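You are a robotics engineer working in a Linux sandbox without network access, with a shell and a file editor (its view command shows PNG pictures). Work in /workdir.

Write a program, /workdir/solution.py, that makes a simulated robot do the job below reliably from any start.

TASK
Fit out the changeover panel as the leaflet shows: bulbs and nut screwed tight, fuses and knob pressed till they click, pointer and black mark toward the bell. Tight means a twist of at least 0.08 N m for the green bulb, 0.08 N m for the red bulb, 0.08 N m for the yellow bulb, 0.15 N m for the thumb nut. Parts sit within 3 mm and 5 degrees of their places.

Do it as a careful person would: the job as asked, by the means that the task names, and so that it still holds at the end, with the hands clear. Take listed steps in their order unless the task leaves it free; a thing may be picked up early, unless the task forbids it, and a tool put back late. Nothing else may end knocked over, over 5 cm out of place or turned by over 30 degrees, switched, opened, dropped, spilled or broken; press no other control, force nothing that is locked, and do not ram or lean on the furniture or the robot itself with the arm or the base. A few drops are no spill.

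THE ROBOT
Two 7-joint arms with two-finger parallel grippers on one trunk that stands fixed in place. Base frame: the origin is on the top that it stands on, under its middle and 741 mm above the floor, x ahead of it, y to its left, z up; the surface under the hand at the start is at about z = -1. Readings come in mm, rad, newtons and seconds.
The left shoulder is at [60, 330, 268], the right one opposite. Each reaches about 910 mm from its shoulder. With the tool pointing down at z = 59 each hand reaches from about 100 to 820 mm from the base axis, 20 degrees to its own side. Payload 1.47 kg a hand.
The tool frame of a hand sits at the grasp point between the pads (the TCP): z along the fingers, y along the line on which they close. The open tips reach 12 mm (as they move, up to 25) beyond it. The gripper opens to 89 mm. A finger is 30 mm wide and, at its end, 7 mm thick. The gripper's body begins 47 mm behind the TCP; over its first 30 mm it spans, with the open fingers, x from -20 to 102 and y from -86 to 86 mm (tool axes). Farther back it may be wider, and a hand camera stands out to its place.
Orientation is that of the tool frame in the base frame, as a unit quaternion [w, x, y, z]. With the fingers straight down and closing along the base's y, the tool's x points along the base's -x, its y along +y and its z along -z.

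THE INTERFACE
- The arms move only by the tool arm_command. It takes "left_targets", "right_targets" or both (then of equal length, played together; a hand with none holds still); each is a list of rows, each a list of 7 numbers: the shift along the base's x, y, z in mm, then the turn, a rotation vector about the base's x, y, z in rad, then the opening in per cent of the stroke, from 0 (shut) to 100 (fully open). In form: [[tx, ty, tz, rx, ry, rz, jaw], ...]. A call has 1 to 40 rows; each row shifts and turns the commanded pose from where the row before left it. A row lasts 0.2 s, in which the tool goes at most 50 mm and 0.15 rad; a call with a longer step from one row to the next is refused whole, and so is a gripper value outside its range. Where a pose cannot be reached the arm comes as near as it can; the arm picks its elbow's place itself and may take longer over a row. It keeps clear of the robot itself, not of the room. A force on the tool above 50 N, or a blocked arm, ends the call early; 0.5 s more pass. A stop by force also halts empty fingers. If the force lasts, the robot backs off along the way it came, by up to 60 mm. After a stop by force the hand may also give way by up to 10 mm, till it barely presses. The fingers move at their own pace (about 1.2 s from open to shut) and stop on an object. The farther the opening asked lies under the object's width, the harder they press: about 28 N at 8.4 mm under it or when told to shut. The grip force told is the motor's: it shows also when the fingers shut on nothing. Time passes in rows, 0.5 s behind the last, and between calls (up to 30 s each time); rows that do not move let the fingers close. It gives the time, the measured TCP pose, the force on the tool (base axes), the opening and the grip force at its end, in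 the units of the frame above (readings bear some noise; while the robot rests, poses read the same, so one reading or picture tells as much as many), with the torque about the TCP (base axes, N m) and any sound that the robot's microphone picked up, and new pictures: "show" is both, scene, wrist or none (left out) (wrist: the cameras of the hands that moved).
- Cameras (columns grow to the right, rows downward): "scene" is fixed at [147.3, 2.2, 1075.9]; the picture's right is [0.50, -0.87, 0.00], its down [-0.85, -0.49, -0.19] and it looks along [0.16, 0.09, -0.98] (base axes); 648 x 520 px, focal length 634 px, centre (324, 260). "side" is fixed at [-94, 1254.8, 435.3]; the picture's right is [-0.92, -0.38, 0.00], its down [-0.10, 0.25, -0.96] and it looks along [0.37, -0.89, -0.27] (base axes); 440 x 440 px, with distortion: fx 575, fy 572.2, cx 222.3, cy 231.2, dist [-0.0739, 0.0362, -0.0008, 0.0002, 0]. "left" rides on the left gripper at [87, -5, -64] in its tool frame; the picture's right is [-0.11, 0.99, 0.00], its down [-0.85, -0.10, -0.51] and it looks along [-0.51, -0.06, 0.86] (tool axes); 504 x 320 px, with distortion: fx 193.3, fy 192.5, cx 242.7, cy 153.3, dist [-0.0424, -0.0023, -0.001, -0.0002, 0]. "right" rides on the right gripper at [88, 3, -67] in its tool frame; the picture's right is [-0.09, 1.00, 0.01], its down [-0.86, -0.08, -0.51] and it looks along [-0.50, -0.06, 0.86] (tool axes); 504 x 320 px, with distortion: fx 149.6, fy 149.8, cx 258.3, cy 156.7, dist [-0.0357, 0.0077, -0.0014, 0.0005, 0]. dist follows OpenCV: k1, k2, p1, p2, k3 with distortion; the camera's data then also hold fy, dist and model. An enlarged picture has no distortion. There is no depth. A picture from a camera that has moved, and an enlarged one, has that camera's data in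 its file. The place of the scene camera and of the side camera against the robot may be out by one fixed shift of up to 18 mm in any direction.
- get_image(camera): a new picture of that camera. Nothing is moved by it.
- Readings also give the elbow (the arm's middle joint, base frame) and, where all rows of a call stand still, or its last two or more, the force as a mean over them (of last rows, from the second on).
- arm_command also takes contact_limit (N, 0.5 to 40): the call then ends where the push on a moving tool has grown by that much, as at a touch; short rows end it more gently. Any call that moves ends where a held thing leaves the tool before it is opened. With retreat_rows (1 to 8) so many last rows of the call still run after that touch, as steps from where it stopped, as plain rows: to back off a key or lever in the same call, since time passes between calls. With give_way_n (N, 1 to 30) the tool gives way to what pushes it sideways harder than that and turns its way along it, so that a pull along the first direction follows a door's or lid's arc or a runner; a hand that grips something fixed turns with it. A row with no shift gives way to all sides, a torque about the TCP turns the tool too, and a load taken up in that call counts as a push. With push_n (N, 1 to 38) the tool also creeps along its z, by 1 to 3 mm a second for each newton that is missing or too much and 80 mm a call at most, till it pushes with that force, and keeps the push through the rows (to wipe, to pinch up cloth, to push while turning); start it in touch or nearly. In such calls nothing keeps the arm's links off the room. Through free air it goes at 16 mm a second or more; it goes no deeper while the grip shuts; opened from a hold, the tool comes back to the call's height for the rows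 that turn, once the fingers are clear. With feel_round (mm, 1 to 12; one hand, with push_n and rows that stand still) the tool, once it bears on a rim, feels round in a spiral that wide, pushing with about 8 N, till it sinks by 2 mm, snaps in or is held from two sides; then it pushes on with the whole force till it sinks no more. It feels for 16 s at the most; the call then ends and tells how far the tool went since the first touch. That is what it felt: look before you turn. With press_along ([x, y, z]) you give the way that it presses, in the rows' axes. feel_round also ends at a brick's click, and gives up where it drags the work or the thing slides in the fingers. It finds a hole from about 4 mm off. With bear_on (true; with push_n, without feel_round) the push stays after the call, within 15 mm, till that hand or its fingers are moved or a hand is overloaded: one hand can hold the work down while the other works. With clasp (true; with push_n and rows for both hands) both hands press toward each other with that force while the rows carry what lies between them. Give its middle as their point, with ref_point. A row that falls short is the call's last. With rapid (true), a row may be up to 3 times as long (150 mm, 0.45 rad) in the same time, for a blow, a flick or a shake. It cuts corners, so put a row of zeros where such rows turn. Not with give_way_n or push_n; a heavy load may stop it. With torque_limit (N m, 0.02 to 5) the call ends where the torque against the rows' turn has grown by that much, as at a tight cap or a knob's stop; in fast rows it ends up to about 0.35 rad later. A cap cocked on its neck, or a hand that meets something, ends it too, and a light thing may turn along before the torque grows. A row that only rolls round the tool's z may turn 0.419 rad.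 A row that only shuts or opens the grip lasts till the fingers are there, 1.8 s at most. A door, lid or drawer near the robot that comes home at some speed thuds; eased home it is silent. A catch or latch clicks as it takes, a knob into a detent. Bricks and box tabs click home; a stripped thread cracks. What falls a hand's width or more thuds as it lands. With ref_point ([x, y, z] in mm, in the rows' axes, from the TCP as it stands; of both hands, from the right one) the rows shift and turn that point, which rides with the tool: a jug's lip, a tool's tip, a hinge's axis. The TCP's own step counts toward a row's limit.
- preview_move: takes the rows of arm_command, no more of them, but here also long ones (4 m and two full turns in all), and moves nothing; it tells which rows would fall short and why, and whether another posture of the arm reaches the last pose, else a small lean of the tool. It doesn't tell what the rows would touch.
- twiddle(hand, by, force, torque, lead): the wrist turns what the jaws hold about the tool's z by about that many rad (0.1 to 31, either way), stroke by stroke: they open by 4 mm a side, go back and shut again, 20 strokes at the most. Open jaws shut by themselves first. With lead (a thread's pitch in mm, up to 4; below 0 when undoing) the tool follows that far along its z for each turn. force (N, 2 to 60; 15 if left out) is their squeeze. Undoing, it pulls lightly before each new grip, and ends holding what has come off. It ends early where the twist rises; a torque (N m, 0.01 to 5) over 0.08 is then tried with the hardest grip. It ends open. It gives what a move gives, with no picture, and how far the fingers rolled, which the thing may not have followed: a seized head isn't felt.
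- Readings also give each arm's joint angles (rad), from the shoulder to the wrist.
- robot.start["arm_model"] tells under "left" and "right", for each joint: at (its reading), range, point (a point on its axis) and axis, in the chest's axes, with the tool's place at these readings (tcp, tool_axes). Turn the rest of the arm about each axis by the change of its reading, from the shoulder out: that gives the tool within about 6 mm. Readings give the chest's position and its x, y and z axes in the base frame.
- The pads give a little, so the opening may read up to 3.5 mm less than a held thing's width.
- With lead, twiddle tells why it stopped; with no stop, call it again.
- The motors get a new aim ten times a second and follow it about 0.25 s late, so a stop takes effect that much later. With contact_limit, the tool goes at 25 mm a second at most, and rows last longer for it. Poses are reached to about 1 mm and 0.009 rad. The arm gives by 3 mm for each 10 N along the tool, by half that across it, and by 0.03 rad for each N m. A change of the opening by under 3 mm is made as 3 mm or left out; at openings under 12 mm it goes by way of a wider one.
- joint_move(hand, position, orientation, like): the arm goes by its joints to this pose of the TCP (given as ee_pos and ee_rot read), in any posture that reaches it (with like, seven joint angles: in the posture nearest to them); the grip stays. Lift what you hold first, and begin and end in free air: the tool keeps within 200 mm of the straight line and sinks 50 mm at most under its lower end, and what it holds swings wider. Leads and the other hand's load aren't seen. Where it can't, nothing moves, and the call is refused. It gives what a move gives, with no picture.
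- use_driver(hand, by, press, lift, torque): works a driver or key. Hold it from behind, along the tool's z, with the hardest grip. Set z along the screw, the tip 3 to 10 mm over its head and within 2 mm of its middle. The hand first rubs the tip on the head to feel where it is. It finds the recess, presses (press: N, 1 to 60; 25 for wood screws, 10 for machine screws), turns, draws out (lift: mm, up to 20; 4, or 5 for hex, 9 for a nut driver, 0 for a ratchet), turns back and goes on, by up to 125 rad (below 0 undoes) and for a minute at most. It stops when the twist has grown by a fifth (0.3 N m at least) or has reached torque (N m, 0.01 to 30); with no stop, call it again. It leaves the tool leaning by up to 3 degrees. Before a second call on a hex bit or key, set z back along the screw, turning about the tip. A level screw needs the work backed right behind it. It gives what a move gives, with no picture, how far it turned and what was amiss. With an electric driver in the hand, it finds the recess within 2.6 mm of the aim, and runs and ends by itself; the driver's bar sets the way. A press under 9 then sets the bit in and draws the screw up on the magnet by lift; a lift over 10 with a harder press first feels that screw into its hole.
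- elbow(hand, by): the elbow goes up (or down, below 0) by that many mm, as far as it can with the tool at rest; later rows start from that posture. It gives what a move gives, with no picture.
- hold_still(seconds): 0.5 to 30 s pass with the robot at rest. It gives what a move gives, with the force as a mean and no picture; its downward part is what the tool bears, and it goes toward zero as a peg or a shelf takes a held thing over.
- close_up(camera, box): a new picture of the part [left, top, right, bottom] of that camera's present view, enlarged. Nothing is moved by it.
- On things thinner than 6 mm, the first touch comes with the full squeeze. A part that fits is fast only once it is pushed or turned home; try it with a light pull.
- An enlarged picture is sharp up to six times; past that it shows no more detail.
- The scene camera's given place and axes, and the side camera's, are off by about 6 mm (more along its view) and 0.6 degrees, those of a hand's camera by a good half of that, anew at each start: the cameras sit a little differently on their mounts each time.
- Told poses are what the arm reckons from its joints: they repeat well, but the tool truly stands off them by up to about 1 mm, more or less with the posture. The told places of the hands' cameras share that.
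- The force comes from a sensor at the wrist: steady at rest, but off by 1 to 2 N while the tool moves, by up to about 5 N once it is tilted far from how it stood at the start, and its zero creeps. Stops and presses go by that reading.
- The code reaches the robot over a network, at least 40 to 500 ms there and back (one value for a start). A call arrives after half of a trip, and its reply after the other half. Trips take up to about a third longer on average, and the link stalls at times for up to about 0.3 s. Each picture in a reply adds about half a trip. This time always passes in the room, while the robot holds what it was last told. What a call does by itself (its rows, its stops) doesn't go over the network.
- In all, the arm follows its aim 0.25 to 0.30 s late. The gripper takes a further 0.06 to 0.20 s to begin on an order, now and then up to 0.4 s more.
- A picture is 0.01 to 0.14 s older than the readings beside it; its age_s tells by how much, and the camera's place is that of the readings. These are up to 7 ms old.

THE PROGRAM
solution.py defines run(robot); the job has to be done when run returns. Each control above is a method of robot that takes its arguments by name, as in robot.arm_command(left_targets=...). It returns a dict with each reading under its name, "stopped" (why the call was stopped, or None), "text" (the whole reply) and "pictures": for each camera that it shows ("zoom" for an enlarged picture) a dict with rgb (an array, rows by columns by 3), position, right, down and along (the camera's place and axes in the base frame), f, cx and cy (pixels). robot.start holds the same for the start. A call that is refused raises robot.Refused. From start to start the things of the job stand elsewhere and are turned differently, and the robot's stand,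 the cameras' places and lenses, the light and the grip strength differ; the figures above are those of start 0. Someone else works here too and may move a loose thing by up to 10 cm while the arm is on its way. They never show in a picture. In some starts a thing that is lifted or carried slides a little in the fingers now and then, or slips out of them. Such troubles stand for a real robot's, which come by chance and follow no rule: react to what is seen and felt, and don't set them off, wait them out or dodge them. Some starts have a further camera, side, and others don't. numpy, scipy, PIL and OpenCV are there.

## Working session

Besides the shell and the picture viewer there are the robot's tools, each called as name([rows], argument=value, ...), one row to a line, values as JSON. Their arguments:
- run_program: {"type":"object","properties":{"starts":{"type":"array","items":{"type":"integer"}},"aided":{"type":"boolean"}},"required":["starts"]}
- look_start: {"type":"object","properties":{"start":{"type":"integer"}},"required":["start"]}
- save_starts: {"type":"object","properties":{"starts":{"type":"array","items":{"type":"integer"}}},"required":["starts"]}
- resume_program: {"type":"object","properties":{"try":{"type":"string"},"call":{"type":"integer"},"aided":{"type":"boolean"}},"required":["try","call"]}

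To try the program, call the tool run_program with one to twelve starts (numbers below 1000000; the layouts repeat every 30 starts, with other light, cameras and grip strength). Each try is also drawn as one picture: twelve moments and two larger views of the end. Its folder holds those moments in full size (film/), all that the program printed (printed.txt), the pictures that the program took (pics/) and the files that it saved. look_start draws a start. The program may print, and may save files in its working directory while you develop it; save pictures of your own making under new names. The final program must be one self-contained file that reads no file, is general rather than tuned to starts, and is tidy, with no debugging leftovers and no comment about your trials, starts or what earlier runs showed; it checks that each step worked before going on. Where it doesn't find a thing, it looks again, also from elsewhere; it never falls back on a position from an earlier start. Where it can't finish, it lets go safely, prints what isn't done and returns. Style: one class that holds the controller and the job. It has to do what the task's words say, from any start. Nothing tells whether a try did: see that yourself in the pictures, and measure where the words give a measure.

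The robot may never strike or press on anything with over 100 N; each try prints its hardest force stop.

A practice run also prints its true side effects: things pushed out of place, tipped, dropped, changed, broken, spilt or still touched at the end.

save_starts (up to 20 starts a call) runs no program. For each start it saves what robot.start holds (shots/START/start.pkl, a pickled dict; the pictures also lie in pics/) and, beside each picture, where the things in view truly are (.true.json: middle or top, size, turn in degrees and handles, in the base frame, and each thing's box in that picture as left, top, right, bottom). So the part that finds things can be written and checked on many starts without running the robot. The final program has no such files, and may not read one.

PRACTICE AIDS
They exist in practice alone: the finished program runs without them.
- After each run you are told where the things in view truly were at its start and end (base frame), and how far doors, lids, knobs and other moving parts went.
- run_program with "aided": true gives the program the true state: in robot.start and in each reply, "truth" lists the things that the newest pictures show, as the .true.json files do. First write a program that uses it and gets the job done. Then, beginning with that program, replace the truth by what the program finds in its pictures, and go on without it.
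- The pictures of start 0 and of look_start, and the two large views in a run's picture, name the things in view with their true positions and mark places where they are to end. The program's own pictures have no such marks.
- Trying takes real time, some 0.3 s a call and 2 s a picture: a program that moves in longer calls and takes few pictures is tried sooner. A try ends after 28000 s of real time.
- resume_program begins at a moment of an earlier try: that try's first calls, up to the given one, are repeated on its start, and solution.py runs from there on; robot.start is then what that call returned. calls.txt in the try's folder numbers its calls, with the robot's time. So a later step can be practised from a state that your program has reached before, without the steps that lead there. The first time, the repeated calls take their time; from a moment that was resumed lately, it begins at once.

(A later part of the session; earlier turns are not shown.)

```bash
cd /workdir && cat src/d_arm.py src/e_motion.py
```

```text
# ---------------------------------------------------------------- arms and hands

STROKE = 88.8
# Balls that fill the right arm's links, which the left arm mirrors:
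# (joints before the link, x, y, z from the shoulder at zero angles, radius).
LINK_BALLS = np.array([
    (0, 0, 0, -230, 50), (0, 0, 0, -175, 48), (0, 0, 0, -120, 48), (1, 0, 0, -60, 50),
    (1, 0, 0, 0, 52), (1, 0, 40, 0, 50),
    (2, 0, 80, 0, 50), (2, 0, 80, 55, 45), (2, 0, 50, 110, 48), (2, 0, 0, 135, 48), (2, 0, 0, 185, 46),
    (3, 15, 0, 240, 48), (3, 52, 0, 293, 50), (3, 52, -35, 293, 46),
    (4, 52, -75, 293, 44), (4, 20, -80, 330, 40), (4, -20, -65, 370, 46), (4, -25, 0, 385, 48),
    (4, -25, 0, 435, 44),
    (5, -25, -5, 485, 46), (5, -25, -50, 530, 38), (5, -25, -68, 585, 36), (5, -25, -62, 635, 42),
    (6, -25, -15, 635, 44), (6, -25, 30, 635, 44), (6, -63, 0, 635, 44), (6, -101, 0, 625, 46),
    (6, -101, 0, 665, 44), (6, -101, 0, 710, 44)], float)


def tip_reach(opening):
    """How far the fingertips stand beyond the TCP; their links swing them forward as they shut."""
    return np.sqrt(55.0 ** 2 - (35.5 - (STROKE - opening) / 2) ** 2) - 30.0


def make_arm(model, chest):
    """An arm's joint axes and tool pose at zero angles, in the base frame."""
    tool = shift(*model["tcp"])
    tool[:3, :3] = Rotation.from_matrix(np.transpose(model["tool_axes"])).as_matrix()
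    axes = np.array(model["axis"]) @ chest[:3, :3].T
    arm = SimpleNamespace(axes=axes / norm(axes)[:, None], points=apply(chest, model["point"]),
                          tool=chest @ tool, limits=np.array(model["range"]).T)
    links = link_poses(arm, -np.array([model["at"]]))[0]
    arm.axes = np.einsum("kij,kj->ki", links[:7, :3, :3], arm.axes)
    arm.points = np.array([apply(link, point) for link, point in zip(links, arm.points)])
    arm.tool = links[7] @ arm.tool
    arm.shoulder = arm.points[1]
    arm.side = np.sign(arm.shoulder[1])
    arm.balls = arm.shoulder + LINK_BALLS[:, 1:4] * [1, -arm.side, 1]
    return arm


def link_poses(arm, angles):
    """For each row of joint angles, how each of the eight links has moved from zero angles."""
    poses = np.tile(np.eye(4), (len(angles), 8, 1, 1))
    for joint, (axis, point) in enumerate(zip(arm.axes, arm.points)):
        cross = np.cross(np.eye(3), axis)
        angle = angles[:, joint, None, None]
        move = poses[:, 0].copy()
        move[:, :3, :3] += np.sin(angle) * cross + (1 - np.cos(angle)) * (cross @ cross)
        move[:, :3, 3] = point - move[:, :3, :3] @ point
        poses[:, joint + 1] = poses[:, joint] @ move
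    return poses


def tool_poses(arm, angles):
    return link_poses(arm, np.atleast_2d(angles))[:, 7] @ arm.tool


def link_centres(arm, angles):
    links = link_poses(arm, np.atleast_2d(angles))[:, LINK_BALLS[:, 0].astype(int)]
    return np.einsum("nbij,bj->nbi", links[..., :3, :3], arm.balls) + links[..., :3, 3]


def solve_joints(arm, goals, seeds, rounds=30):
    """Joint angles near the seeds that put the tool at the goal poses, and which of them do."""
    angles = np.array(seeds, float)
    ease = np.array([1, 1, 0.3, 1, 1, 1, 1])
    for _ in range(rounds):
        links = link_poses(arm, angles)
        tool = links[:, 7] @ arm.tool
        twist = Rotation.from_matrix(goals[:, :3, :3] @ tool[:, :3, :3].transpose(0, 2, 1)).as_rotvec()
        error = np.c_[(goals[:, :3, 3] - tool[:, :3, 3]) / 300, twist]
        axes = np.einsum("nkij,kj->nki", links[:, :7, :3, :3], arm.axes)
        pivots = np.einsum("nkij,kj->nki", links[:, :7, :3, :3], arm.points) + links[:, :7, :3, 3]
        rates = np.concatenate([np.cross(axes, tool[:, None, :3, 3] - pivots) / 300, axes], 2)
        eased = rates * ease[:, None]
        step = (eased @ np.linalg.solve(rates.transpose(0, 2, 1) @ eased + 0.002 * np.eye(6),
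                                        error[..., None]))[..., 0]
        angles += step * np.minimum(1, 0.4 / (np.abs(step).max(1, keepdims=True) + 1e-9))
        angles[:, :6] = np.clip(angles[:, :6], arm.limits[0, :6] + 0.08, arm.limits[1, :6] - 0.08)
    angles[:, 6] = (angles[:, 6] + np.pi) % (2 * np.pi) - np.pi
    return angles, (norm(error) < 0.002) & (np.abs(angles[:, 6]) < arm.limits[1, 6] - 0.15)


def seed_joints(arm, goals, swing):
    """Postures to start solving from: toward the wrist's goal, the elbow swung outward."""
    wrist = goals[:, :3, 3] - 247 * goals[:, :3, 2] - arm.shoulder
    seeds = np.tile([0, 0, -swing, 2.3, 0, 1.0, 0], (len(goals), 1))
    seeds[:, 0] = -arm.side * np.arctan2(wrist[:, 1], wrist[:, 0]) + swing
    seeds[:, 1] = (norm(wrist[:, :2]) - 480) / 280
    return seeds


def straight_legs(arm, start, goal):
    """Postures up to the goal, so close together that the tool swings and sinks little between them."""
    track = tool_poses(arm, np.linspace(start, goal, 21))[:, :3, 3]
    swing = norm(track - np.linspace(track[0], track[-1], 21)).max()
    if swing < 120 and track[:, 2].min() > min(track[0, 2], track[-1, 2]) - 25:
        return [goal]
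    return straight_legs(arm, start, (start + goal) / 2) + straight_legs(arm, (start + goal) / 2, goal)


def hand_balls(opening):
    """Balls (x, y, z, radius in the tool frame) that fill a hand; all but the fingers' are generous."""
    tip, gap = tip_reach(opening), opening / 2
    finger = [(x, gap + y, tip, 0) for x in (-15, 15) for y in (0, 6)]
    finger += [(x, gap + 3.5, tip - z, 3.5) for x in (-11.5, -4, 4, 11.5) for z in (3.5, 10)]
    finger += [(x, gap + 5.5, tip - z, 6) for x in (-9, 0, 9) for z in (18, 28)]
    finger += [(x, gap + 10, tip - 43, 11) for x in (-6, 6)]
    finger += [(0, gap + 22, tip - 57, 17), (0, gap + 28, tip - 74, 19)]
    side = np.array(finger + [(0, 30, -66, 25), (0, 22, -95, 34), (0, 14, -130, 43), (-52, 12, -110, 28)])
    middle = [(0, 0, -66, 24), (0, 0, -170, 50), (96, 0, -74, 25), (70, 0, -97, 15), (50, 0, -115, 15)]
    return np.vstack([side, side * [1, -1, 1, 1], middle])


def hand_screens(opening):
    """Convex solids (tool frame) of a hand that its own camera cannot see through."""
    tip, gap = tip_reach(opening), opening / 2
    pad = box(32, 8, tip - 40, tip + 1, 0, gap + 4.6)
    link = np.vstack([box(20, 12, tip - 10, tip - 10, 0, gap + 7), box(34, 24, tip - 40, tip - 40, 0, gap + 13),
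                      box(36, gap + 32, tip - 80, tip - 62, 0, gap / 2 + 28)])
    return [pad, pad * [1, -1, 1], link, link * [1, -1, 1], box(50, 108, -150, -44)]


def pinches(way, attitude):
    """Tool poses of one attitude that pinch a grip's face, in the grip's frame, and the cost of each."""
    face = way.face @ attitude[:3, :3]
    aside, deep = (grid.reshape(-1, 1) for grid in np.mgrid[-12:12.1:1.5, 4:34:1.0])
    across, tip = face[:, 0].mean() + aside, face[:, 2].min() + deep

    def inside(points):
        return np.minimum(15 - np.abs(points[:, 0] - across), tip - points[:, 2])

    firmness = np.clip(inside(face) / 4, 0, 1).mean(1)
    usable = (firmness > 0.05) & (tip[:, 0] < face[:, 2].max() + 8)
    if way.avoid is not None:
        usable &= inside(way.avoid @ attitude[:3, :3]).max(1) < -1.2
    poses = np.tile(attitude, (len(tip), 1, 1))
    poses[:, :3, 3] = apply(attitude, np.c_[across, 0 * tip, tip - tip_reach(way.width)])
    return poses[usable], way.cost + 0.01 * np.abs(aside[usable, 0]) - 0.6 * np.log(firmness[usable])


# ---------------------------------------------------------------- obstacles

def obstacle(pose, points):
    """The upright box around points, or the cylinder where they are a round body."""
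    low, high = points.min(0), points.max(0)
    half = (high - low) / 2
    is_round = norm((points - low - half)[:, :2]).max() < 1.01 * half[:2].min()
    return inverse(pose @ shift(*(low + half))), half, is_round


def gaps(obstacles, points, far=150):
    """Distance from each point to the nearest obstacle, up to far; below zero inside one."""
    nearest = np.full(points.shape[:-1], float(far))
    flat = points.reshape(-1, 3)
    middle = flat.mean(0)
    extent = norm(flat - middle).max()
    for into, half, is_round in obstacles:
        if norm(np.maximum(np.abs(apply(into, middle)) - half, 0)) > extent + far:
            continue
        local = apply(into, points)
        over = np.abs(local) - half
        if is_round:
            over[..., 0], over[..., 1] = norm(local[..., :2]) - half[0], -1e3
        nearest = np.minimum(nearest, norm(np.maximum(over, 0)) + np.minimum(over.max(-1), 0))
    return nearest


def carried(poses, points):
    """The points (rows) as each of the poses places them."""
    return np.einsum("nij,bj->nbi", poses[:, :3, :3], points[:, :3]) + poses[:, None, :3, 3]


TRUNK = [obstacle(np.eye(4), lathe((53, 0), (53, 80))),
         obstacle(np.eye(4), box(194, 60, 75, 110, -12)),
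         obstacle(shift(0, 0, 100) @ turn(Y, -14), box(60, 50, 0, 660)),
         obstacle(np.eye(4), box(170, 200, 700, 870, -120)),
         *(obstacle(shift(60, y, 0), foot) for y in (-330, 330)
           for foot in (box(172, 172, -15, 8), lathe((65, 0), (65, 22))))]


# ---------------------------------------------------------------- the controller and the job

HANDS = ("left", "right")
PARKED = np.array([-2.85, 0.15, 1.75, 2.13, -0.15, 1.08, -1.8])  # hand, elbow and shoulder all turned outward
HOVER = 70.0
TRIES = 8
GIVE = 0.3  # mm by which the arm yields sideways to each newton
FINE = (4, 3, 2, 1.5, 1, 0.7)


def cost_of(choice):
    return choice.cost


def has_clicked(part):
    """Whether the last sound since a part came into its place was that of its catch taking."""
    return part.sounds[-1:] in (["snap"], ["click"])


class Fitter:
    """Drives both arms, keeps track of where things lie, and fits the parts one after another."""

    def __init__(self, robot):
        self.robot = robot
        self.state = robot.start
        self.table = 0.0
        self.fixtures = {}
        self.parts = []
        self.held = dict.fromkeys(HANDS)
        self.last_seen = self.backdrop = self.unsearched = self.in_shadow = None
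        self.leads, self.doubtful = [], []
        self.jaws = {hand: self.width(hand) for hand in HANDS}
        self.aims = {hand: self.tool(hand) for hand in HANDS}
        self.sounds = []
        self.setbacks = 0
        self.chance = np.random.default_rng(0)
        chest = shift(*self.state["chest position"])
        self.arms = {hand: make_arm(self.state["arm_model"][hand], chest) for hand in HANDS}
        self.lenses = {name: self.state["pictures"].get(name) or robot.get_image(camera=name)["pictures"][name]
                       for name in (*HANDS, "scene")}
        self.mounts = {name: inverse(self.carrier(name)) @ camera_pose(lens)
                       for name, lens in self.lenses.items()}

    # ------------------------------------------------------------ readings

    def tool(self, hand):
        pose = shift(*self.state[hand + "_ee_pos"])
        pose[:3, :3] = Rotation.from_quat(np.roll(self.state[hand + "_ee_rot"], -1)).as_matrix()
        return pose

    def carrier(self, camera):
        return self.tool(camera) if camera in HANDS else np.eye(4)

    def joints(self, hand):
        return np.array(self.state[hand + "_joint angles"])

    def width(self, hand):
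        return self.state[hand + "_grip_width"]

    def force(self, hand):
        return np.array(self.state[hand + "_force"])

    def record(self, hand, reply, aim):
        """Keeps a move's readings, the sounds heard in it and the pose that the hand is now told to hold."""
        self.state = reply
        self.sounds += re.findall("snap|click|pop", " ".join(re.findall("heard:.*", reply["text"])))
        is_off = aim is None or norm(step_to(aim, self.tool(hand)) * [1, 1, 1, 100, 100, 100]) > 2
        self.aims[hand] = self.tool(hand) if is_off and (aim is None or reply["stopped"]) else aim

    # ------------------------------------------------------------ clearances and postures

    def obstacles(self, ignore=()):
        """All that stands on the table, but for the parts in the hands and those to ignore."""
        ignore = [id(part) for part in (*ignore, *self.held.values())]
        things = [(part.kind, part.pose) for part in self.parts if id(part) not in ignore]
        things += [(kind, pose) for kind, pose in self.fixtures.items() if kind != "leaflet"]
        return [obstacle(pose, solid) for kind, pose in things for solid in SHAPES[kind].solids] + self.tall()

    def tall(self):
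        """The trunk, the leaflet and the wall behind it."""
        leaflet = self.fixtures.get("leaflet")
        if leaflet is None:
            return [*TRUNK, obstacle(np.eye(4), box(400, 1000, 0, 270, 790))]
        return [*TRUNK, obstacle(leaflet @ LEAFLET_LEAN, box(432, 316, -80, 4, 0, 152)),
                obstacle(leaflet, box(3000, 400, 0, 2000, 0, 320))]

    def hand_room(self, poses, opening, obstacles, load=None):
        """How far the hand, with the load's balls, stays from table and obstacles at each pose."""
        balls = hand_balls(opening) if load is None else np.vstack([hand_balls(opening), load])
        centres = carried(poses, balls)
        return (np.minimum(gaps(obstacles, centres), centres[..., 2] - self.table) - balls[:, 3]).min(1)

    def arm_balls(self, hand, angles, opening):
        """Centres, radii and link numbers of the larger balls of an arm and its hand."""
        balls = hand_balls(opening)
        balls = balls[balls[:, 3] > 5]
        centres = np.concatenate([link_centres(self.arms[hand], angles),
                                  carried(tool_poses(self.arms[hand], angles), balls)], 1)
        return centres, np.r_[LINK_BALLS[:, 4], balls[:, 3]], np.r_[LINK_BALLS[:, 0], [7] * len(balls)]

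    def arm_room(self, hand, angles, opening, other_angles=PARKED):
        """How far the arm stays from the room, from itself and from the other arm in each posture."""
        centres, radii, links = self.arm_balls(hand, angles, opening)
        other = self.arm_balls(HANDS[hand == "left"], other_angles, STROKE)[0]

        def apart(mine, theirs, their_centres):
            spans = norm(centres[:, mine, None] - their_centres[:, None, theirs])
            return (spans - radii[mine, None] - radii[theirs]).min((1, 2))

        swung = (links > 1) & (links < 7)
        free = np.minimum(gaps(self.tall(), centres[:, swung]), centres[:, swung, 2] - self.table - 65)
        return np.min([(free - radii[swung]).min(1) - 5,
                       apart((links > 4) & (links < 7), links < 3, centres) - 26,
                       apart(links == 7, links < 3, centres) - 22,
                       apart(links == 7, (links > 2) & (links < 6), centres) + 10,
                       apart(links > 2, radii > 20, other) - 20], 0)

    def postures(self, hand, poses, opening, lift=0.0, leeway=0.0):
        """For each pose, the best posture lift above it from which it is reached, and its cost."""
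        arm, swings = self.arms[hand], (0.0, 0.8, -0.8)
        goals = np.concatenate([poses] * len(swings))
        low, fits = solve_joints(arm, goals, np.vstack([seed_joints(arm, poses, swing) for swing in swings]))
        high, also = solve_joints(arm, raised(goals, lift), low, rounds=8)
        fits &= also & (np.abs(high - low).max(1) < 0.8)
        cost = np.full(len(goals), np.inf)
        if fits.any():
            room = np.minimum(self.arm_room(hand, low[fits], opening), self.arm_room(hand, high[fits], opening))
            slack = np.minimum(low[fits] - arm.limits[0], arm.limits[1] - low[fits])
            cost[fits] = (np.where(room > -leeway, np.exp(-room / 20), np.inf) + np.exp(-slack / 0.2).sum(1)
                          + 0.1 * (low[fits][:, [2, 4]] ** 2).sum(1) + 0.5 * np.exp(-(low[fits, 5] / 0.3) ** 2))
        best = cost.reshape(len(swings), -1).argmin(0) * len(poses) + np.arange(len(poses))
        return high[best], cost[best]

    def load_balls(self, hand):
        part = self.held[hand]
        if part is None:
            return None
        points = SHAPES[part.kind].points
        points = apply(part.in_hand, points[::max(1, len(points) // 40) | 1])
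        return np.c_[points, np.full(len(points), 2.0)]

    def route(self, hand, goal):
        """Postures to pass through, the goal last, so that the arm touches nothing on its way."""
        arm, start, opening = self.arms[hand], self.joints(hand), self.width(hand)
        obstacles = [*self.obstacles(), obstacle(shift(0, 0, self.table), box(3000, 3000, -50, 30))]
        load, other = self.load_balls(hand), self.joints(HANDS[hand == "left"])

        def rooms(angles):
            return np.c_[self.hand_room(tool_poses(arm, angles), opening, obstacles, load),
                         self.arm_room(hand, angles, opening, other)]

        ends = np.array([start, goal])
        needed = np.minimum(rooms(ends).min(0) - 3, [22, 10])

        def is_free(a, b):
            return (rooms(np.linspace(a, b, 3 + int(np.abs(b - a).max() / 0.04))) > needed).all()

        def lifted(angles, height):
            return list(solve_joints(arm, raised(tool_poses(arm, angles), height), angles, rounds=8)[0])

        middles = np.array([start + share * (goal - start) for share in (0.5, 0.25, 0.75)])
        ways = [[], *([via] for height in (50, 110, 180) for via in lifted(middles, height)),
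                *(lifted(ends, height) for height in (80, 160, 240))]
        scatter = self.chance.normal(size=(300, 7)) * np.linspace(0.15, 0.9, 300)[:, None]
        detours = np.clip(middles[0] + scatter, arm.limits[0] + 0.1, arm.limits[1] - 0.1)
        ways += [[via] for via in detours[(rooms(detours) > needed + 10).all(1)]]
        for way in ways:
            legs = list(zip([start, *way], [*way, goal]))
            if all(is_free(a, b) for a, b in legs):
                return [posture for a, b in legs for posture in straight_legs(arm, a, b)]
        raise RuntimeError("no free way for the " + hand + " arm")

    # ------------------------------------------------------------ moving

    def rows(self, hand, steps, **options):
        """Moves the tool by steps. With options it goes straight down, and the readings tell how far."""
        jaw = min(100.0, 100 * self.jaws[hand] / STROKE)
        targets = [[*map(float, step), jaw] for step in steps]
        reply = self.robot.arm_command(**{hand + "_targets": targets}, **options)
        aim = nudged(self.aims[hand], np.sum(steps, 0))
        if options:
            aim[2, 3] = reply[hand + "_ee_pos"][2]
        self.record(hand, reply, None if "feel_round" in options else aim)

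    def set_jaws(self, hand, opening):
        self.jaws[hand] = max(0.0, float(opening))
        self.rows(hand, np.zeros((2, 6)))

    def glide(self, hand, goal, pace=25.0, **options):
        """Moves the tool straight to a pose at up to pace mm a row; says whether nothing stopped it."""
        step = step_to(self.aims[hand], goal)
        count = int(min(39, max(norm(step[:3]) / pace, norm(step[3:]) / 0.1) + 1))
        self.rows(hand, [step / count] * count + [0 * step], **options)
        return not self.state["stopped"]

    def lift(self, hand, height, pace=25.0):
        self.glide(hand, raised(self.aims[hand], height), pace)

    def push(self, hand, force, unloaded, count=6, **options):
        """Bears straight down with a force, giving way to what the force has gained sideways over unloaded."""
        steps = np.zeros((count, 6))
        aside = (self.force(hand) - unloaded)[:2]
        if norm(aside) > 1 and not options:
            steps[0, :2] = GIVE * aside
        self.rows(hand, steps, push_n=force, press_along=[0, 0, -1], **options)

    def park(self):
        for hand in HANDS:
            self.travel(hand, PARKED)

    def hover(self, hand, pose):
        """Brings the tool over a pose, in a posture from which it can go straight down to it."""
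        postures, costs = self.postures(hand, pose[None], self.width(hand), HOVER, leeway=4)
        if costs[0] == np.inf:
            raise RuntimeError("the " + hand + " arm does not reach there")
        self.travel(hand, postures[0])

    def swing(self, hand, start, goal, splits=3):
        """Makes one move by the joints; where the robot refuses it whole, in halves."""
        pose = tool_poses(self.arms[hand], goal)[0]
        quaternion = np.roll(Rotation.from_matrix(pose[:3, :3]).as_quat(), 1)
        try:
            self.record(hand, self.robot.joint_move(hand=hand, position=pose[:3, 3].tolist(),
                                                    orientation=quaternion.tolist(), like=goal.tolist()), pose)
        except self.robot.Refused:
            if not splits:
                raise
            self.swing(hand, start, (start + goal) / 2, splits - 1)
            self.swing(hand, (start + goal) / 2, goal, splits - 1)
        if self.state["stopped"]:
            raise RuntimeError(self.state["stopped"])

    def travel(self, hand, goal):
        """Goes by the joints to a posture, after the other arm has made way, and comes to rest there."""
        if goal is not PARKED:
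            self.travel(HANDS[hand == "left"], PARKED)
        if np.abs(self.joints(hand) - goal).max() < (0.2 if goal is PARKED else 0.002):
            return
        for posture in self.route(hand, goal):
            self.swing(hand, self.joints(hand), posture)
        self.rows(hand, np.zeros((1, 6)))
```

```bash
cd /workdir && cat src/f_look.py src/g_plan.py
```

```text
    # ------------------------------------------------------------ looking

    def camera(self, name):
        return self.carrier(name) @ self.mounts[name]

    def screens(self, camera):
        solids = hand_screens(self.width(camera)) if camera in HANDS else []
        return [apply(inverse(self.mounts[camera]), solid) for solid in solids]

    def look(self, camera, points, margin=10.0):
        """An enlarged view that takes in the points and margin mm around them."""
        lens, pose = self.lenses[camera], self.camera(camera)
        size = np.array(lens["rgb"].shape[1::-1])
        local = apply(inverse(pose), np.atleast_2d(points))
        depth = np.maximum(local[:, 2:], 20.0)
        pixels = [lens["cx"], lens["cy"]] + lens["f"] * local[:, :2] / depth
        low, high = (pixels - margin * lens["f"] / depth).min(0), (pixels + margin * lens["f"] / depth).max(0)
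        half = size / 2 * np.clip(((high - low) / size).max(), 1 / 6, 1)
        middle = np.clip((low + high) / 2, half, size - half)
        frame = np.rint(np.r_[middle - half, middle + half]).astype(int).tolist()
        picture = self.robot.close_up(camera=camera, box=frame)["pictures"]["zoom"]
        return make_view(picture, pose, self.screens(camera))

    def overview(self, camera):
        """A camera's whole view in fine detail, blended from nine enlarged pictures."""
        lens, zoom = self.lenses[camera], 2.6
        size = np.array(lens["rgb"].shape[1::-1])
        whole = {"f": zoom * lens["f"], "cx": zoom * lens["cx"], "cy": zoom * lens["cy"]}
        total = 0
        for corner in itertools.product((0, 0.5, 1), repeat=2):
            low = np.array(corner) * size * (1 - 1 / zoom)
            frame = np.rint(np.r_[low, low + size / zoom]).astype(int).tolist()
            tile = self.robot.close_up(camera=camera, box=frame)["pictures"]["zoom"]
            scale = whole["f"] / tile["f"]
            offset = [whole[key] - 0.5 - scale * (tile[key] - 0.5) for key in ("cx", "cy")]
            fade = np.outer(*(np.bartlett(count + 2)[1:-1] for count in tile["rgb"].shape[:2]))
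            layers = np.dstack([tile["rgb"] * fade[..., None], fade]).astype(np.float32)
            total = total + cv2.warpAffine(layers, np.c_[scale * np.eye(2), offset],
                                           tuple((zoom * size).astype(int)))
        whole["rgb"] = total[..., :3] / (total[..., 3:] + 1e-9)
        return make_view(whole, self.camera(camera), self.screens(camera))

    def viewpoints(self, hand, target, distance, tilts):
        """Tool poses from which the hand's camera faces the target, with their postures and costs."""
        mount = self.mounts[hand]
        aim = shift(*-apply(mount, [0, -0.15 * distance, distance]))
        poses = np.array([shift(*target) @ turn(Z, yaw) @ turn(Y, tilt) @ DOWN @ aim
                          for tilt in tilts for yaw in range(0, 360, 20)])
        postures, costs = self.postures(hand, poses, STROKE)
        return poses, postures, np.where(self.hand_room(poses, STROKE, self.obstacles()) > 30, costs, np.inf)

    def views_around(self, hand, target, distance, margin, count):
        """Views of a target from a hand's camera, each from the side that differs most from those before."""
        poses, postures, costs = self.viewpoints(hand, target, distance, (-10, 15, 45))
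        novelty = 1.6 - np.abs(poses[:, 2, 0] - 0.3)
        views = []
        self.set_jaws(hand, STROKE)
        for _ in range(min(count, np.isfinite(costs).sum())):
            choice = np.argmax(3 * novelty - costs - 0.1 * norm(postures - self.joints(hand)))
            eyes = (poses @ self.mounts[hand])[:, :3, 3]
            turns = np.array([norm(step_to(pose, poses[choice])[3:]) for pose in poses])
            change = np.minimum(turns, 1.6) / 2 + norm(eyes - eyes[choice]) / distance
            novelty = np.minimum(novelty, change) if views else change
            self.travel(hand, postures[choice])
            views.append(self.look(hand, target, margin))
        return views

    def screened(self, view, subject=None):
        """The view, told that the panel and the parts, all but its subject, may stand in its way."""
        things = [(part.kind, part.pose) for part in self.parts if part is not subject]
        things += [("panel", self.fixtures["panel"])] * (subject != "panel")
        view = copy.copy(view)
        view.screens = view.screens + [hull_planes(apply(inverse(view.pose) @ pose, solid))
                                       for kind, pose in things for solid in SHAPES[kind].solids]
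        return view

    def find_panel(self, view):
        """Seeks the panel all over the table's middle; gives its pose, or None."""
        spot = np.array([340, -40, self.table])
        for _, pose in search(SHAPES["panel"], lying("panel", np.eye(4), range(0, 360, 3)), view, spot, 380, 4, 3):
            pose, match = fit_pose(SHAPES["panel"], pose, [view], [20, 20, 25, 0.012, 0.012, 0.1],
                                   (12, 8, 6, 4, 3, 2, 1.5, 1))
            if match > 0.62:
                return pose
        return None

    def seek_panel(self):
        """Seeks the panel from high up with the hands' cameras; gives its pose."""
        for y, hand in itertools.product((0, 150, -150), HANDS):
            for view in self.views_around(hand, np.array([330, y, self.table]), 380, 300, 1):
                pose = self.find_panel(view)
                if pose is not None:
                    return pose
        raise RuntimeError("it is nowhere to be seen")

    def find_leaflet(self, view):
        poses = lying("leaflet", np.eye(4), range(-130, -49, 3))
        found = [hit for x in (580, 680) for y in range(-400, 401, 100)
                 for hit in search(SHAPES["leaflet"], poses, view, np.array([x, y, self.table]), 70, 5)]
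        score, pose = max(found, key=lambda hit: hit[0])
        pose, match = fit_pose(SHAPES["leaflet"], pose, [view], [20, 20, 0, 0, 0, 0.1], (15, 10, 6, 4))
        LOG("leaflet", score, match, pose[:3, 3], heading(pose[:, 0]))
        if score > 0.2:
            self.fixtures["leaflet"] = pose

    def calibrate(self):
        """Finds the panel's pose, the table's height and how the hands' cameras truly sit."""
        model, shots = SHAPES["panel"], []
        for hand in HANDS:
            for view in self.views_around(hand, middle_of("panel", self.fixtures["panel"]), 270, 105, 4):
                panel, match = fit_pose(model, self.fixtures["panel"], [view], [20, 20, 20, 0.01, 0.01, 0.03],
                                        (16, 16, 12, 12, 8, 6, 4, 3, 2, 1.5, 1))
                LOG("calib", hand, match, panel[:3, 3])
                if match > 0.6:
                    self.fixtures["panel"] = panel
                    shots.append((hand, view.pose @ inverse(self.mounts[hand]), view))
        if any(sum(shot[0] == hand for shot in shots) < 2 for hand in HANDS):
            raise RuntimeError("the hands' cameras do not find the panel")
        panel = self.fixtures["panel"]
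        panel = shift(*panel[:3, 3]) @ turn(Z, heading(panel[:, 0]))

        def unpack(steps):
            steps = steps.reshape(-1, 6)
            mounts = {hand: nudged(self.mounts[hand], step) for hand, step in zip(HANDS, steps[1:])}
            return nudged(panel, steps[0]), mounts, steps[3:]

        def sightings(steps):
            pose, mounts, play = unpack(steps)
            return [(model, inverse(nudged(tool, step) @ mounts[hand]) @ pose, view)
                    for (hand, tool, view), step in zip(shots, play)]

        spread = [8, 8, 8, 0, 0, 0.02] + ([4] * 3 + [0.008] * 3) * 2 + ([0.3] * 3 + [0.001] * 3) * len(shots)
        steps, matches = adjust(sightings, spread, (8, 6, 4, 3, 2, 1.5, 1, 1, 0.7))
        LOG("calibrated", steps.reshape(-1, 6) * [1, 1, 1, 1e3, 1e3, 1e3], np.array(matches))
        if np.mean(matches) < 0.6:
            raise RuntimeError("the views of the panel disagree")
        self.fixtures["panel"], mounts, _ = unpack(steps)
        self.table = self.fixtures["panel"][2, 3]
        self.mounts.update(mounts)


    # ------------------------------------------------------------ keeping track of things

    def missing(self):
        """Kind and colour of each thing whose whereabouts are unknown."""
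        wanted = [(place.kind, place.colour) for place in SEATS] + [("bulb block", None), ("grooved block", None)]
        for part in self.parts:
            wanted.remove((part.kind, part.colour))
        return wanted

    def loose(self, place):
        return [part for part in self.parts
                if (part.kind, part.colour) == (place.kind, place.colour) and part.seat is None]

    def seated(self, place):
        return [part for part in self.parts if part.seat is place]

    def lacks(self, place):
        return not self.loose(place) + self.seated(place)

    def forget(self, part):
        self.parts = [other for other in self.parts if other is not part]
        self.last_seen = middle_of(part.kind, part.pose)

    def move_panel(self, pose):
        for part in self.parts:
            if part.seat is not None:
                part.pose = pose @ inverse(self.fixtures["panel"]) @ part.pose
        self.fixtures["panel"] = pose

    def take_note(self, things):
        """Adds those of the things that are missing and stand where nothing else does."""
        for thing in things:
            if ((thing.kind, thing.colour) in self.missing()
                    and gaps(self.obstacles(), middle_of(thing.kind, thing.pose)) > 4):
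                LOG("found", thing.kind, thing.colour, thing.worth, middle_of(thing.kind, thing.pose))
                self.parts.append(thing)

    def take_stock(self, view, spots, radius):
        """Takes note of the missing things that the view shows around the spots; gives the doubtful ones."""
        for count in (3, 12):
            found = [thing for kind in sorted({kind for kind, _ in self.missing()}) for spot in spots
                     for thing in detect(kind, view, np.r_[spot[:2], self.table], radius, count, self.obstacles())]
            found.sort(key=worth_of, reverse=True)
            self.take_note(thing for thing in found if thing.worth > 1.1)
        return [thing for thing in found if 0.6 < thing.worth <= 1.1]

    def changes(self, view):
        """Spots where the scene differs from how it first looked, and no known part accounts for that."""
        kernel = np.ones((7, 7), np.uint8)
        excess = np.maximum(view.tone - cv2.dilate(self.backdrop.tone, kernel),
                            cv2.erode(self.backdrop.tone, kernel) - view.tone)
        changed = (excess.max(2) > 0.1).astype(np.float32)
        for kind, pose in self.backdrop.things + [(part.kind, part.pose) for part in self.parts]:
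            if kind in GRIPS:
                ring = cv2.convexHull(pixels_of(view, apply(pose, SHAPES[kind].points)).astype(np.int32))
                cv2.fillConvexPoly(changed, ring, 0)
                cv2.polylines(changed, [ring], True, 0, 16)
        spots = np.stack(np.meshgrid(np.arange(-60, 760, 5), np.arange(-760, 760, 5), self.table + 20), -1)[:, :, 0]
        weight = sample(cv2.GaussianBlur(changed, (0, 0), 12), pixels_of(view, spots))
        peaks = (weight == ndimage.maximum_filter(weight, 15)) & (weight > 0.12)
        spots, weight = spots[peaks], weight[peaks]
        if self.last_seen is not None:
            weight /= 1 + (norm((spots - self.last_seen)[:, :2]) / 200) ** 2
        return [spot for spot in spots[np.argsort(-weight)[:20]] if self.in_sight(view, spot[None])]

    def find_clutter(self, view):
        for kind in ("tea glass", "tin"):
            found = [thing for y in (-600, -400, 400, 600) for x in (580, 780)
                     for thing in detect(kind, view, np.array([x, y, self.table]), 110, 1)]
            best = max(found, key=worth_of, default=None)
            LOG(kind, best and (best.worth, best.pose[:3, 3]))
            if best and best.worth > 0.8:
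                self.fixtures[kind] = best.pose

    def in_sight(self, view, points):
        """Which points the view takes in, with no arm and nothing tall before them."""
        eye = view.pose[:3, 3]
        local = apply(inverse(view.pose), points)
        clear = in_picture(view, project(view, local), 20) & ~behind(view.screens, np.zeros(3), local, -3.0)
        rays = points[:, None] + np.linspace(0.02, 0.75, 30)[:, None] * (eye - points)[:, None]
        clear &= gaps(self.tall(), rays).min(1) > 15
        for hand in HANDS:
            centres, radii, _ = self.arm_balls(hand, self.joints(hand), STROKE)
            for centre, radius in zip(centres[0], radii):
                if norm(centre - eye) > 200:
                    clear &= norm(rays - centre).min(1) > radius + 25
        return clear

    def survey(self, view=None):
        """Finds the panel and the loose things anew with the scene camera; hidden ones are kept in mind."""
        if view is None:
            self.park()
            view = self.overview("scene")
            panel = self.find_panel(view)
            if panel is not None and norm(step_to(panel, self.fixtures["panel"]) * [1, 1, 0, 0, 0, 150]) > 3:
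                self.move_panel(shift(*panel[:2, 3], self.table) @ turn(Z, heading(panel[:, 0])))
        before = [part for part in self.parts if part.seat is None]
        self.parts = [part for part in self.parts if part.seat is not None]
        self.take_note(part for part in before
                       if fit_pose(SHAPES[part.kind], part.pose, [view], [2, 2, 0, 0, 0, 0], (3, 2, 1))[1] > 0.72)
        self.doubtful = self.take_stock(view, list(itertools.product((130, 480), (-540, -180, 180, 540))), 190)
        self.take_note(part for part in before if not self.in_sight(view, part.pose[None, :3, 3]))
        spots = np.array([(x, y, self.table + 10) for x in range(-40, 621, 30) for y in range(-630, 631, 30)])
        self.unsearched = spots[gaps(self.tall(), spots) > 15]
        self.in_shadow = ~self.in_sight(view, self.unsearched)
        view.things = [(part.kind, part.pose) for part in self.parts]
        self.backdrop = self.backdrop or view
        self.leads = self.changes(view)[:3]
        LOG("leads", np.array(self.leads).round().tolist(), self.missing())
        DRAW("survey", view, *[(part.kind, part.pose) for part in self.parts])

    def examine(self, place, spot):
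        """Looks at a spot from three sides, and takes note of the place's part if it rests there in any way."""
        home = self.fixtures["panel"] @ place.poses[0]
        core = apply(home, [0, 0, 3])
        obstacles = [one for one in self.obstacles() if gaps([one], np.array([core, core + 9 * Z])).min() > 0]
        heights = [0]
        if gaps(obstacles, np.r_[spot[:2], self.table + 15]) < 30:
            heights.append(BOARD_TOP)
        if norm((spot - core)[:2]) < 40:
            heights.append(place.poses[0][2, 3] + place.rest)
        floors = [np.r_[spot[:2], self.table + height] for height in heights]
        target = floors[-1] + 10 * Z
        hand = max(HANDS, key=lambda hand: np.exp(-self.viewpoints(hand, target, 210, (-10, 15, 45))[2]).sum())
        views = [self.screened(view) for view in self.views_around(hand, target, 210, 55, 3)]
        part = locate(place.kind, place.colour, views, floors, obstacles) if views else None
        [DRAW(f"examine{k}", view, *[(part.kind, part.pose)] * bool(part)) for k, view in enumerate(views) if part]
        if part is None or part.worth < 0.55:
            return
        LOG("examined", part.kind, part.worth, middle_of(part.kind, part.pose), tilt_of(part.pose))
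        part.is_examined = True
        self.parts.append(part)
        offset = (part.pose - home)[:3, 3]
        if (norm(offset[:2]) < 2.5 and offset[2] < place.rest + 3
                and skew(part.kind, part.pose, self.home_of(place, part.pose)) < 4 + place.rest):
            part.seat = place

    def seek(self, place):
        """Seeks a place's part with the hands' cameras: where the scene camera hints at it, then all over."""
        hints = [middle_of(part.kind, part.pose) for part in self.doubtful
                 if (part.kind, part.colour) == (place.kind, place.colour)]
        spots = self.leads + hints[:2] + [self.last_seen] * (self.last_seen is not None)
        for k, spot in enumerate(spots):
            if self.lacks(place) and all(norm((spot - other)[:2]) > 20 for other in spots[:k]):
                LOG("examine", spot)
                self.examine(place, spot)
        for _ in range(12):
            if self.lacks(place) and len(self.unsearched):
                self.search_on(place)
        if self.lacks(place):
            raise RuntimeError("it is nowhere to be seen")

    def search_on(self, place):
        """Looks with a hand's camera at the likeliest stretch of the table that is still unsearched."""
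        spots = self.unsearched
        odds = (0.05 + self.in_shadow) * np.exp(-norm((spots[:, :2] - [300, 0]) / [260, 500]) ** 4)
        if self.last_seen is not None:
            odds += np.exp(-(norm(spots[:, :2] - self.last_seen[:2]) / 120) ** 2)
        spot = spots[np.argmax(np.exp(-(norm(spots[:, None] - spots) / 100) ** 2) @ odds)]
        choices = [(cost + abs(pose[2, 0] - 0.35), hand, posture) for hand in HANDS for distance in (250, 320)
                   for pose, posture, cost in zip(*self.viewpoints(hand, spot, distance, (-20, 0, 20, 45)))]
        cost, hand, posture = min(choices, key=lambda choice: choice[0])
        done = norm(spots - spot) < (45 if cost < np.inf else 100)
        LOG("search", spot, hand, cost, self.missing())
        if cost < np.inf:
            self.travel(hand, posture)
            self.set_jaws(hand, STROKE)
            view = self.look(hand, spot, 130)
            hints = [part for part in self.take_stock(view, [spot], 150)
                     if (part.kind, part.colour) == (place.kind, place.colour)]
            DRAW("search", view, *[(part.kind, part.pose) for part in self.parts])
            done |= self.in_sight(view, spots) & (np.abs(spots - spot).max(1) < 140)
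            if hints and self.lacks(place):
                self.examine(place, middle_of(place.kind, hints[0].pose))
        self.unsearched, self.in_shadow = spots[~done], self.in_shadow[~done]

    # ------------------------------------------------------------ planning a carry

    def tip_room(self, poses, opening, obstacles):
        """How far the fingers' ends stay from the obstacles at each pose."""
        balls = hand_balls(opening)
        balls = balls[balls[:, 3] < 7]
        return (gaps(obstacles, carried(poses, balls), 15) - balls[:, 3]).min(1)

    def body_cost(self, poses, opening, obstacles):
        """Grows as the hand behind its fingertips comes near to things, on its way down to each pose."""
        balls = hand_balls(opening)
        balls = balls[balls[:, 3] > 7]
        centres = np.concatenate([carried(raised(poses, lift), balls) for lift in (0, HOVER / 2, HOVER)], 1)
        room = (np.minimum(gaps(obstacles, centres), centres[..., 2] - self.table) - np.tile(balls[:, 3], 3)).min(1)
        return np.where(room > 2, np.exp(-np.abs(room) / 8), np.inf)

    def holds(self, kind, start, goal, obstacles):
        """For each attitude of the hand that suits both poses of a part, the best pinch."""
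        found = []
        stride = 5 if degrees_between(start[2, :3], goal[2, :3]) > 30 else 15
        for way in GRIPS[kind]:
            corners = box(30, way.width + 14, *[tip_reach(way.width)] * 2)
            for tilt, frame in itertools.product(range(-180, 180, stride), way.frames):
                attitude = turn(Y, tilt) @ DOWN
                ends = np.array([start, goal]) @ frame
                leans = np.degrees(np.arccos(np.clip(-(ends @ attitude)[:, 2, 2], -1, 1)))
                if leans.max() > 66 or np.abs(ends[:, 2, 1]).max() > 0.4:
                    continue
                poses, costs = pinches(way, attitude)
                clear = np.all([carried(end @ poses, corners)[..., 2].min(1) > self.table + 1.5 for end in ends], 0)
                if not clear.any():
                    continue
                poses, costs = poses[clear], costs[clear]
                choices = []
                for gap in (9, 5, 2.5):
                    opening = min(way.width + 2 * gap, STROKE)
                    room = np.min([self.tip_room(ends[0] @ poses, opening, obstacles),
                                   self.tip_room(ends[0] @ poses, way.width, obstacles),
                                   self.tip_room(ends[1] @ poses, way.width + 4, obstacles)], 0)
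                    total = costs + np.where(room > 1, 2 * np.exp(-room / 2), np.inf) + 2 * np.exp(-gap / 2)
                    choices.append((total.min(), opening, total.argmin()))
                    if room[costs.argmin()] > 5:
                        break
                cost, opening, best = min(choices)
                if cost < np.inf:
                    cost += np.square(leans / 80).sum() + 3 * np.abs(ends[:, 2, 1]).sum()
                    cost += max(0, self.setbacks - 1) * self.chance.random()
                    found.append(SimpleNamespace(pose=frame @ poses[best], width=way.width, opening=opening, cost=cost))
        return found

    def reach_costs(self, hand, holds, poses, obstacles):
        """What it costs to have each hold (rows) on a part at each of its poses (columns)."""
        tools = np.array([poses @ hold.pose for hold in holds])
        costs = np.array([self.body_cost(row, hold.opening, obstacles) for hold, row in zip(holds, tools)])
        openings = np.array([[hold.opening] for hold in holds])
        for opening in np.unique(openings):
            free = (costs < np.inf) & (openings == opening)
            if free.any():
                costs[free] += self.postures(hand, tools[free], opening, HOVER)[1]
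        return costs

    def carries(self, part, starts, goals):
        """For each goal pose, the best hand and hold that take the part there from one of the starts."""
        obstacles = self.obstacles([part])
        holds = self.holds(part.kind, starts[0], goals[0], obstacles)
        best = [SimpleNamespace(part=part, goal=goal, cost=np.inf, is_last=False) for goal in goals]
        for hand in HANDS if holds else ():
            taking = self.reach_costs(hand, holds, starts, obstacles).min(1) + [hold.cost for hold in holds]
            order = [k for k in np.argsort(taking)[:max(10, 60 // len(goals))] if taking[k] < np.inf]
            if order:
                costs = taking[order, None] + self.reach_costs(hand, [holds[k] for k in order], goals, obstacles)
                for carry, column in zip(best, costs.T):
                    if column.min() < carry.cost:
                        carry.cost, carry.hand, carry.hold = column.min(), hand, holds[order[column.argmin()]]
        return best

    def free_spots(self, part):
        """Roomy spots of the table that are easy to reach, well apart and the nearer to the part the better."""
        spots = np.array([(x, y, self.table) for x in range(150, 561, 20) for y in range(-560, 561, 20)])
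        room = gaps(self.obstacles([part]), spots + 5 * Z, 90)
        reach = np.min([np.abs(norm((spots - arm.shoulder)[:, :2]) - 420) for arm in self.arms.values()], 0)
        merit = np.where(room > 55, room - 0.15 * reach - 0.1 * norm(spots - part.pose[:3, 3]), -np.inf)
        chosen = []
        while len(chosen) < 6 and merit.max() > -np.inf:
            chosen.append(spots[merit.argmax()])
            merit[norm(spots - chosen[-1]) < 130] = -np.inf
        return chosen

    def staging(self, part, goals):
        """The best carry of a part to a free spot of the table, from where it is easily taken to a goal."""
        stops = np.array([shift(*spot) @ pose for spot in self.free_spots(part)
                          for pose in lying(part.kind, stances(part.kind)[0], range(0, 360, 30))])
        firsts = self.carries(part, part.pose[None], stops)
        for first, second in zip(firsts, self.carries(part, goals[::1 + len(goals) // 20], stops)):
            first.cost = 0.5 * first.cost + second.cost + 0.7 + norm((first.goal - part.pose)[:3, 3]) / 600
        return min(firsts, key=cost_of)

    def tipping(self, part):
        """The carry that leaves a fallen part leaning least, so that it comes to rest more upright."""
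        spots = self.free_spots(part)[:3]
        for tilt, height in ((20, 0), (45, 0), (55, 40 * (part.kind == "gong")), (90, 0)):
            stops = [np.array([shift(*spot) @ raised(pose, height) for spot in spots
                               for pose in lying(part.kind, turn(axis, tilt), range(0, 360, 30))])
                     for axis in (X, Y, -X, -Y)]
            best = min((carry for goals in stops for carry in self.carries(part, part.pose[None], goals)), key=cost_of)
            if best.cost < np.inf:
                break
        return best

    def plan(self, place):
        """The next carry for a place: of a part right there, or first to a handier pose on the table."""
        goals = self.fixtures["panel"] @ place.poses
        parts = self.loose(place)
        best = min((carry for part in parts for carry in self.carries(part, part.pose[None], goals)), key=cost_of)
        best.is_last = True
        if place.kind in MARKED and tilt_of(best.part.pose) > 45:
            best.cost = np.inf
        if best.cost > (3.5 if place.kind == "fuse" else 2.5):
            best = min([best, *(self.staging(part, goals) for part in parts)], key=cost_of)
        if best.cost == np.inf:
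            best = self.tipping(parts[0])
        if best.cost == np.inf:
            raise RuntimeError("no hand can take it where it lies")
        return best
```

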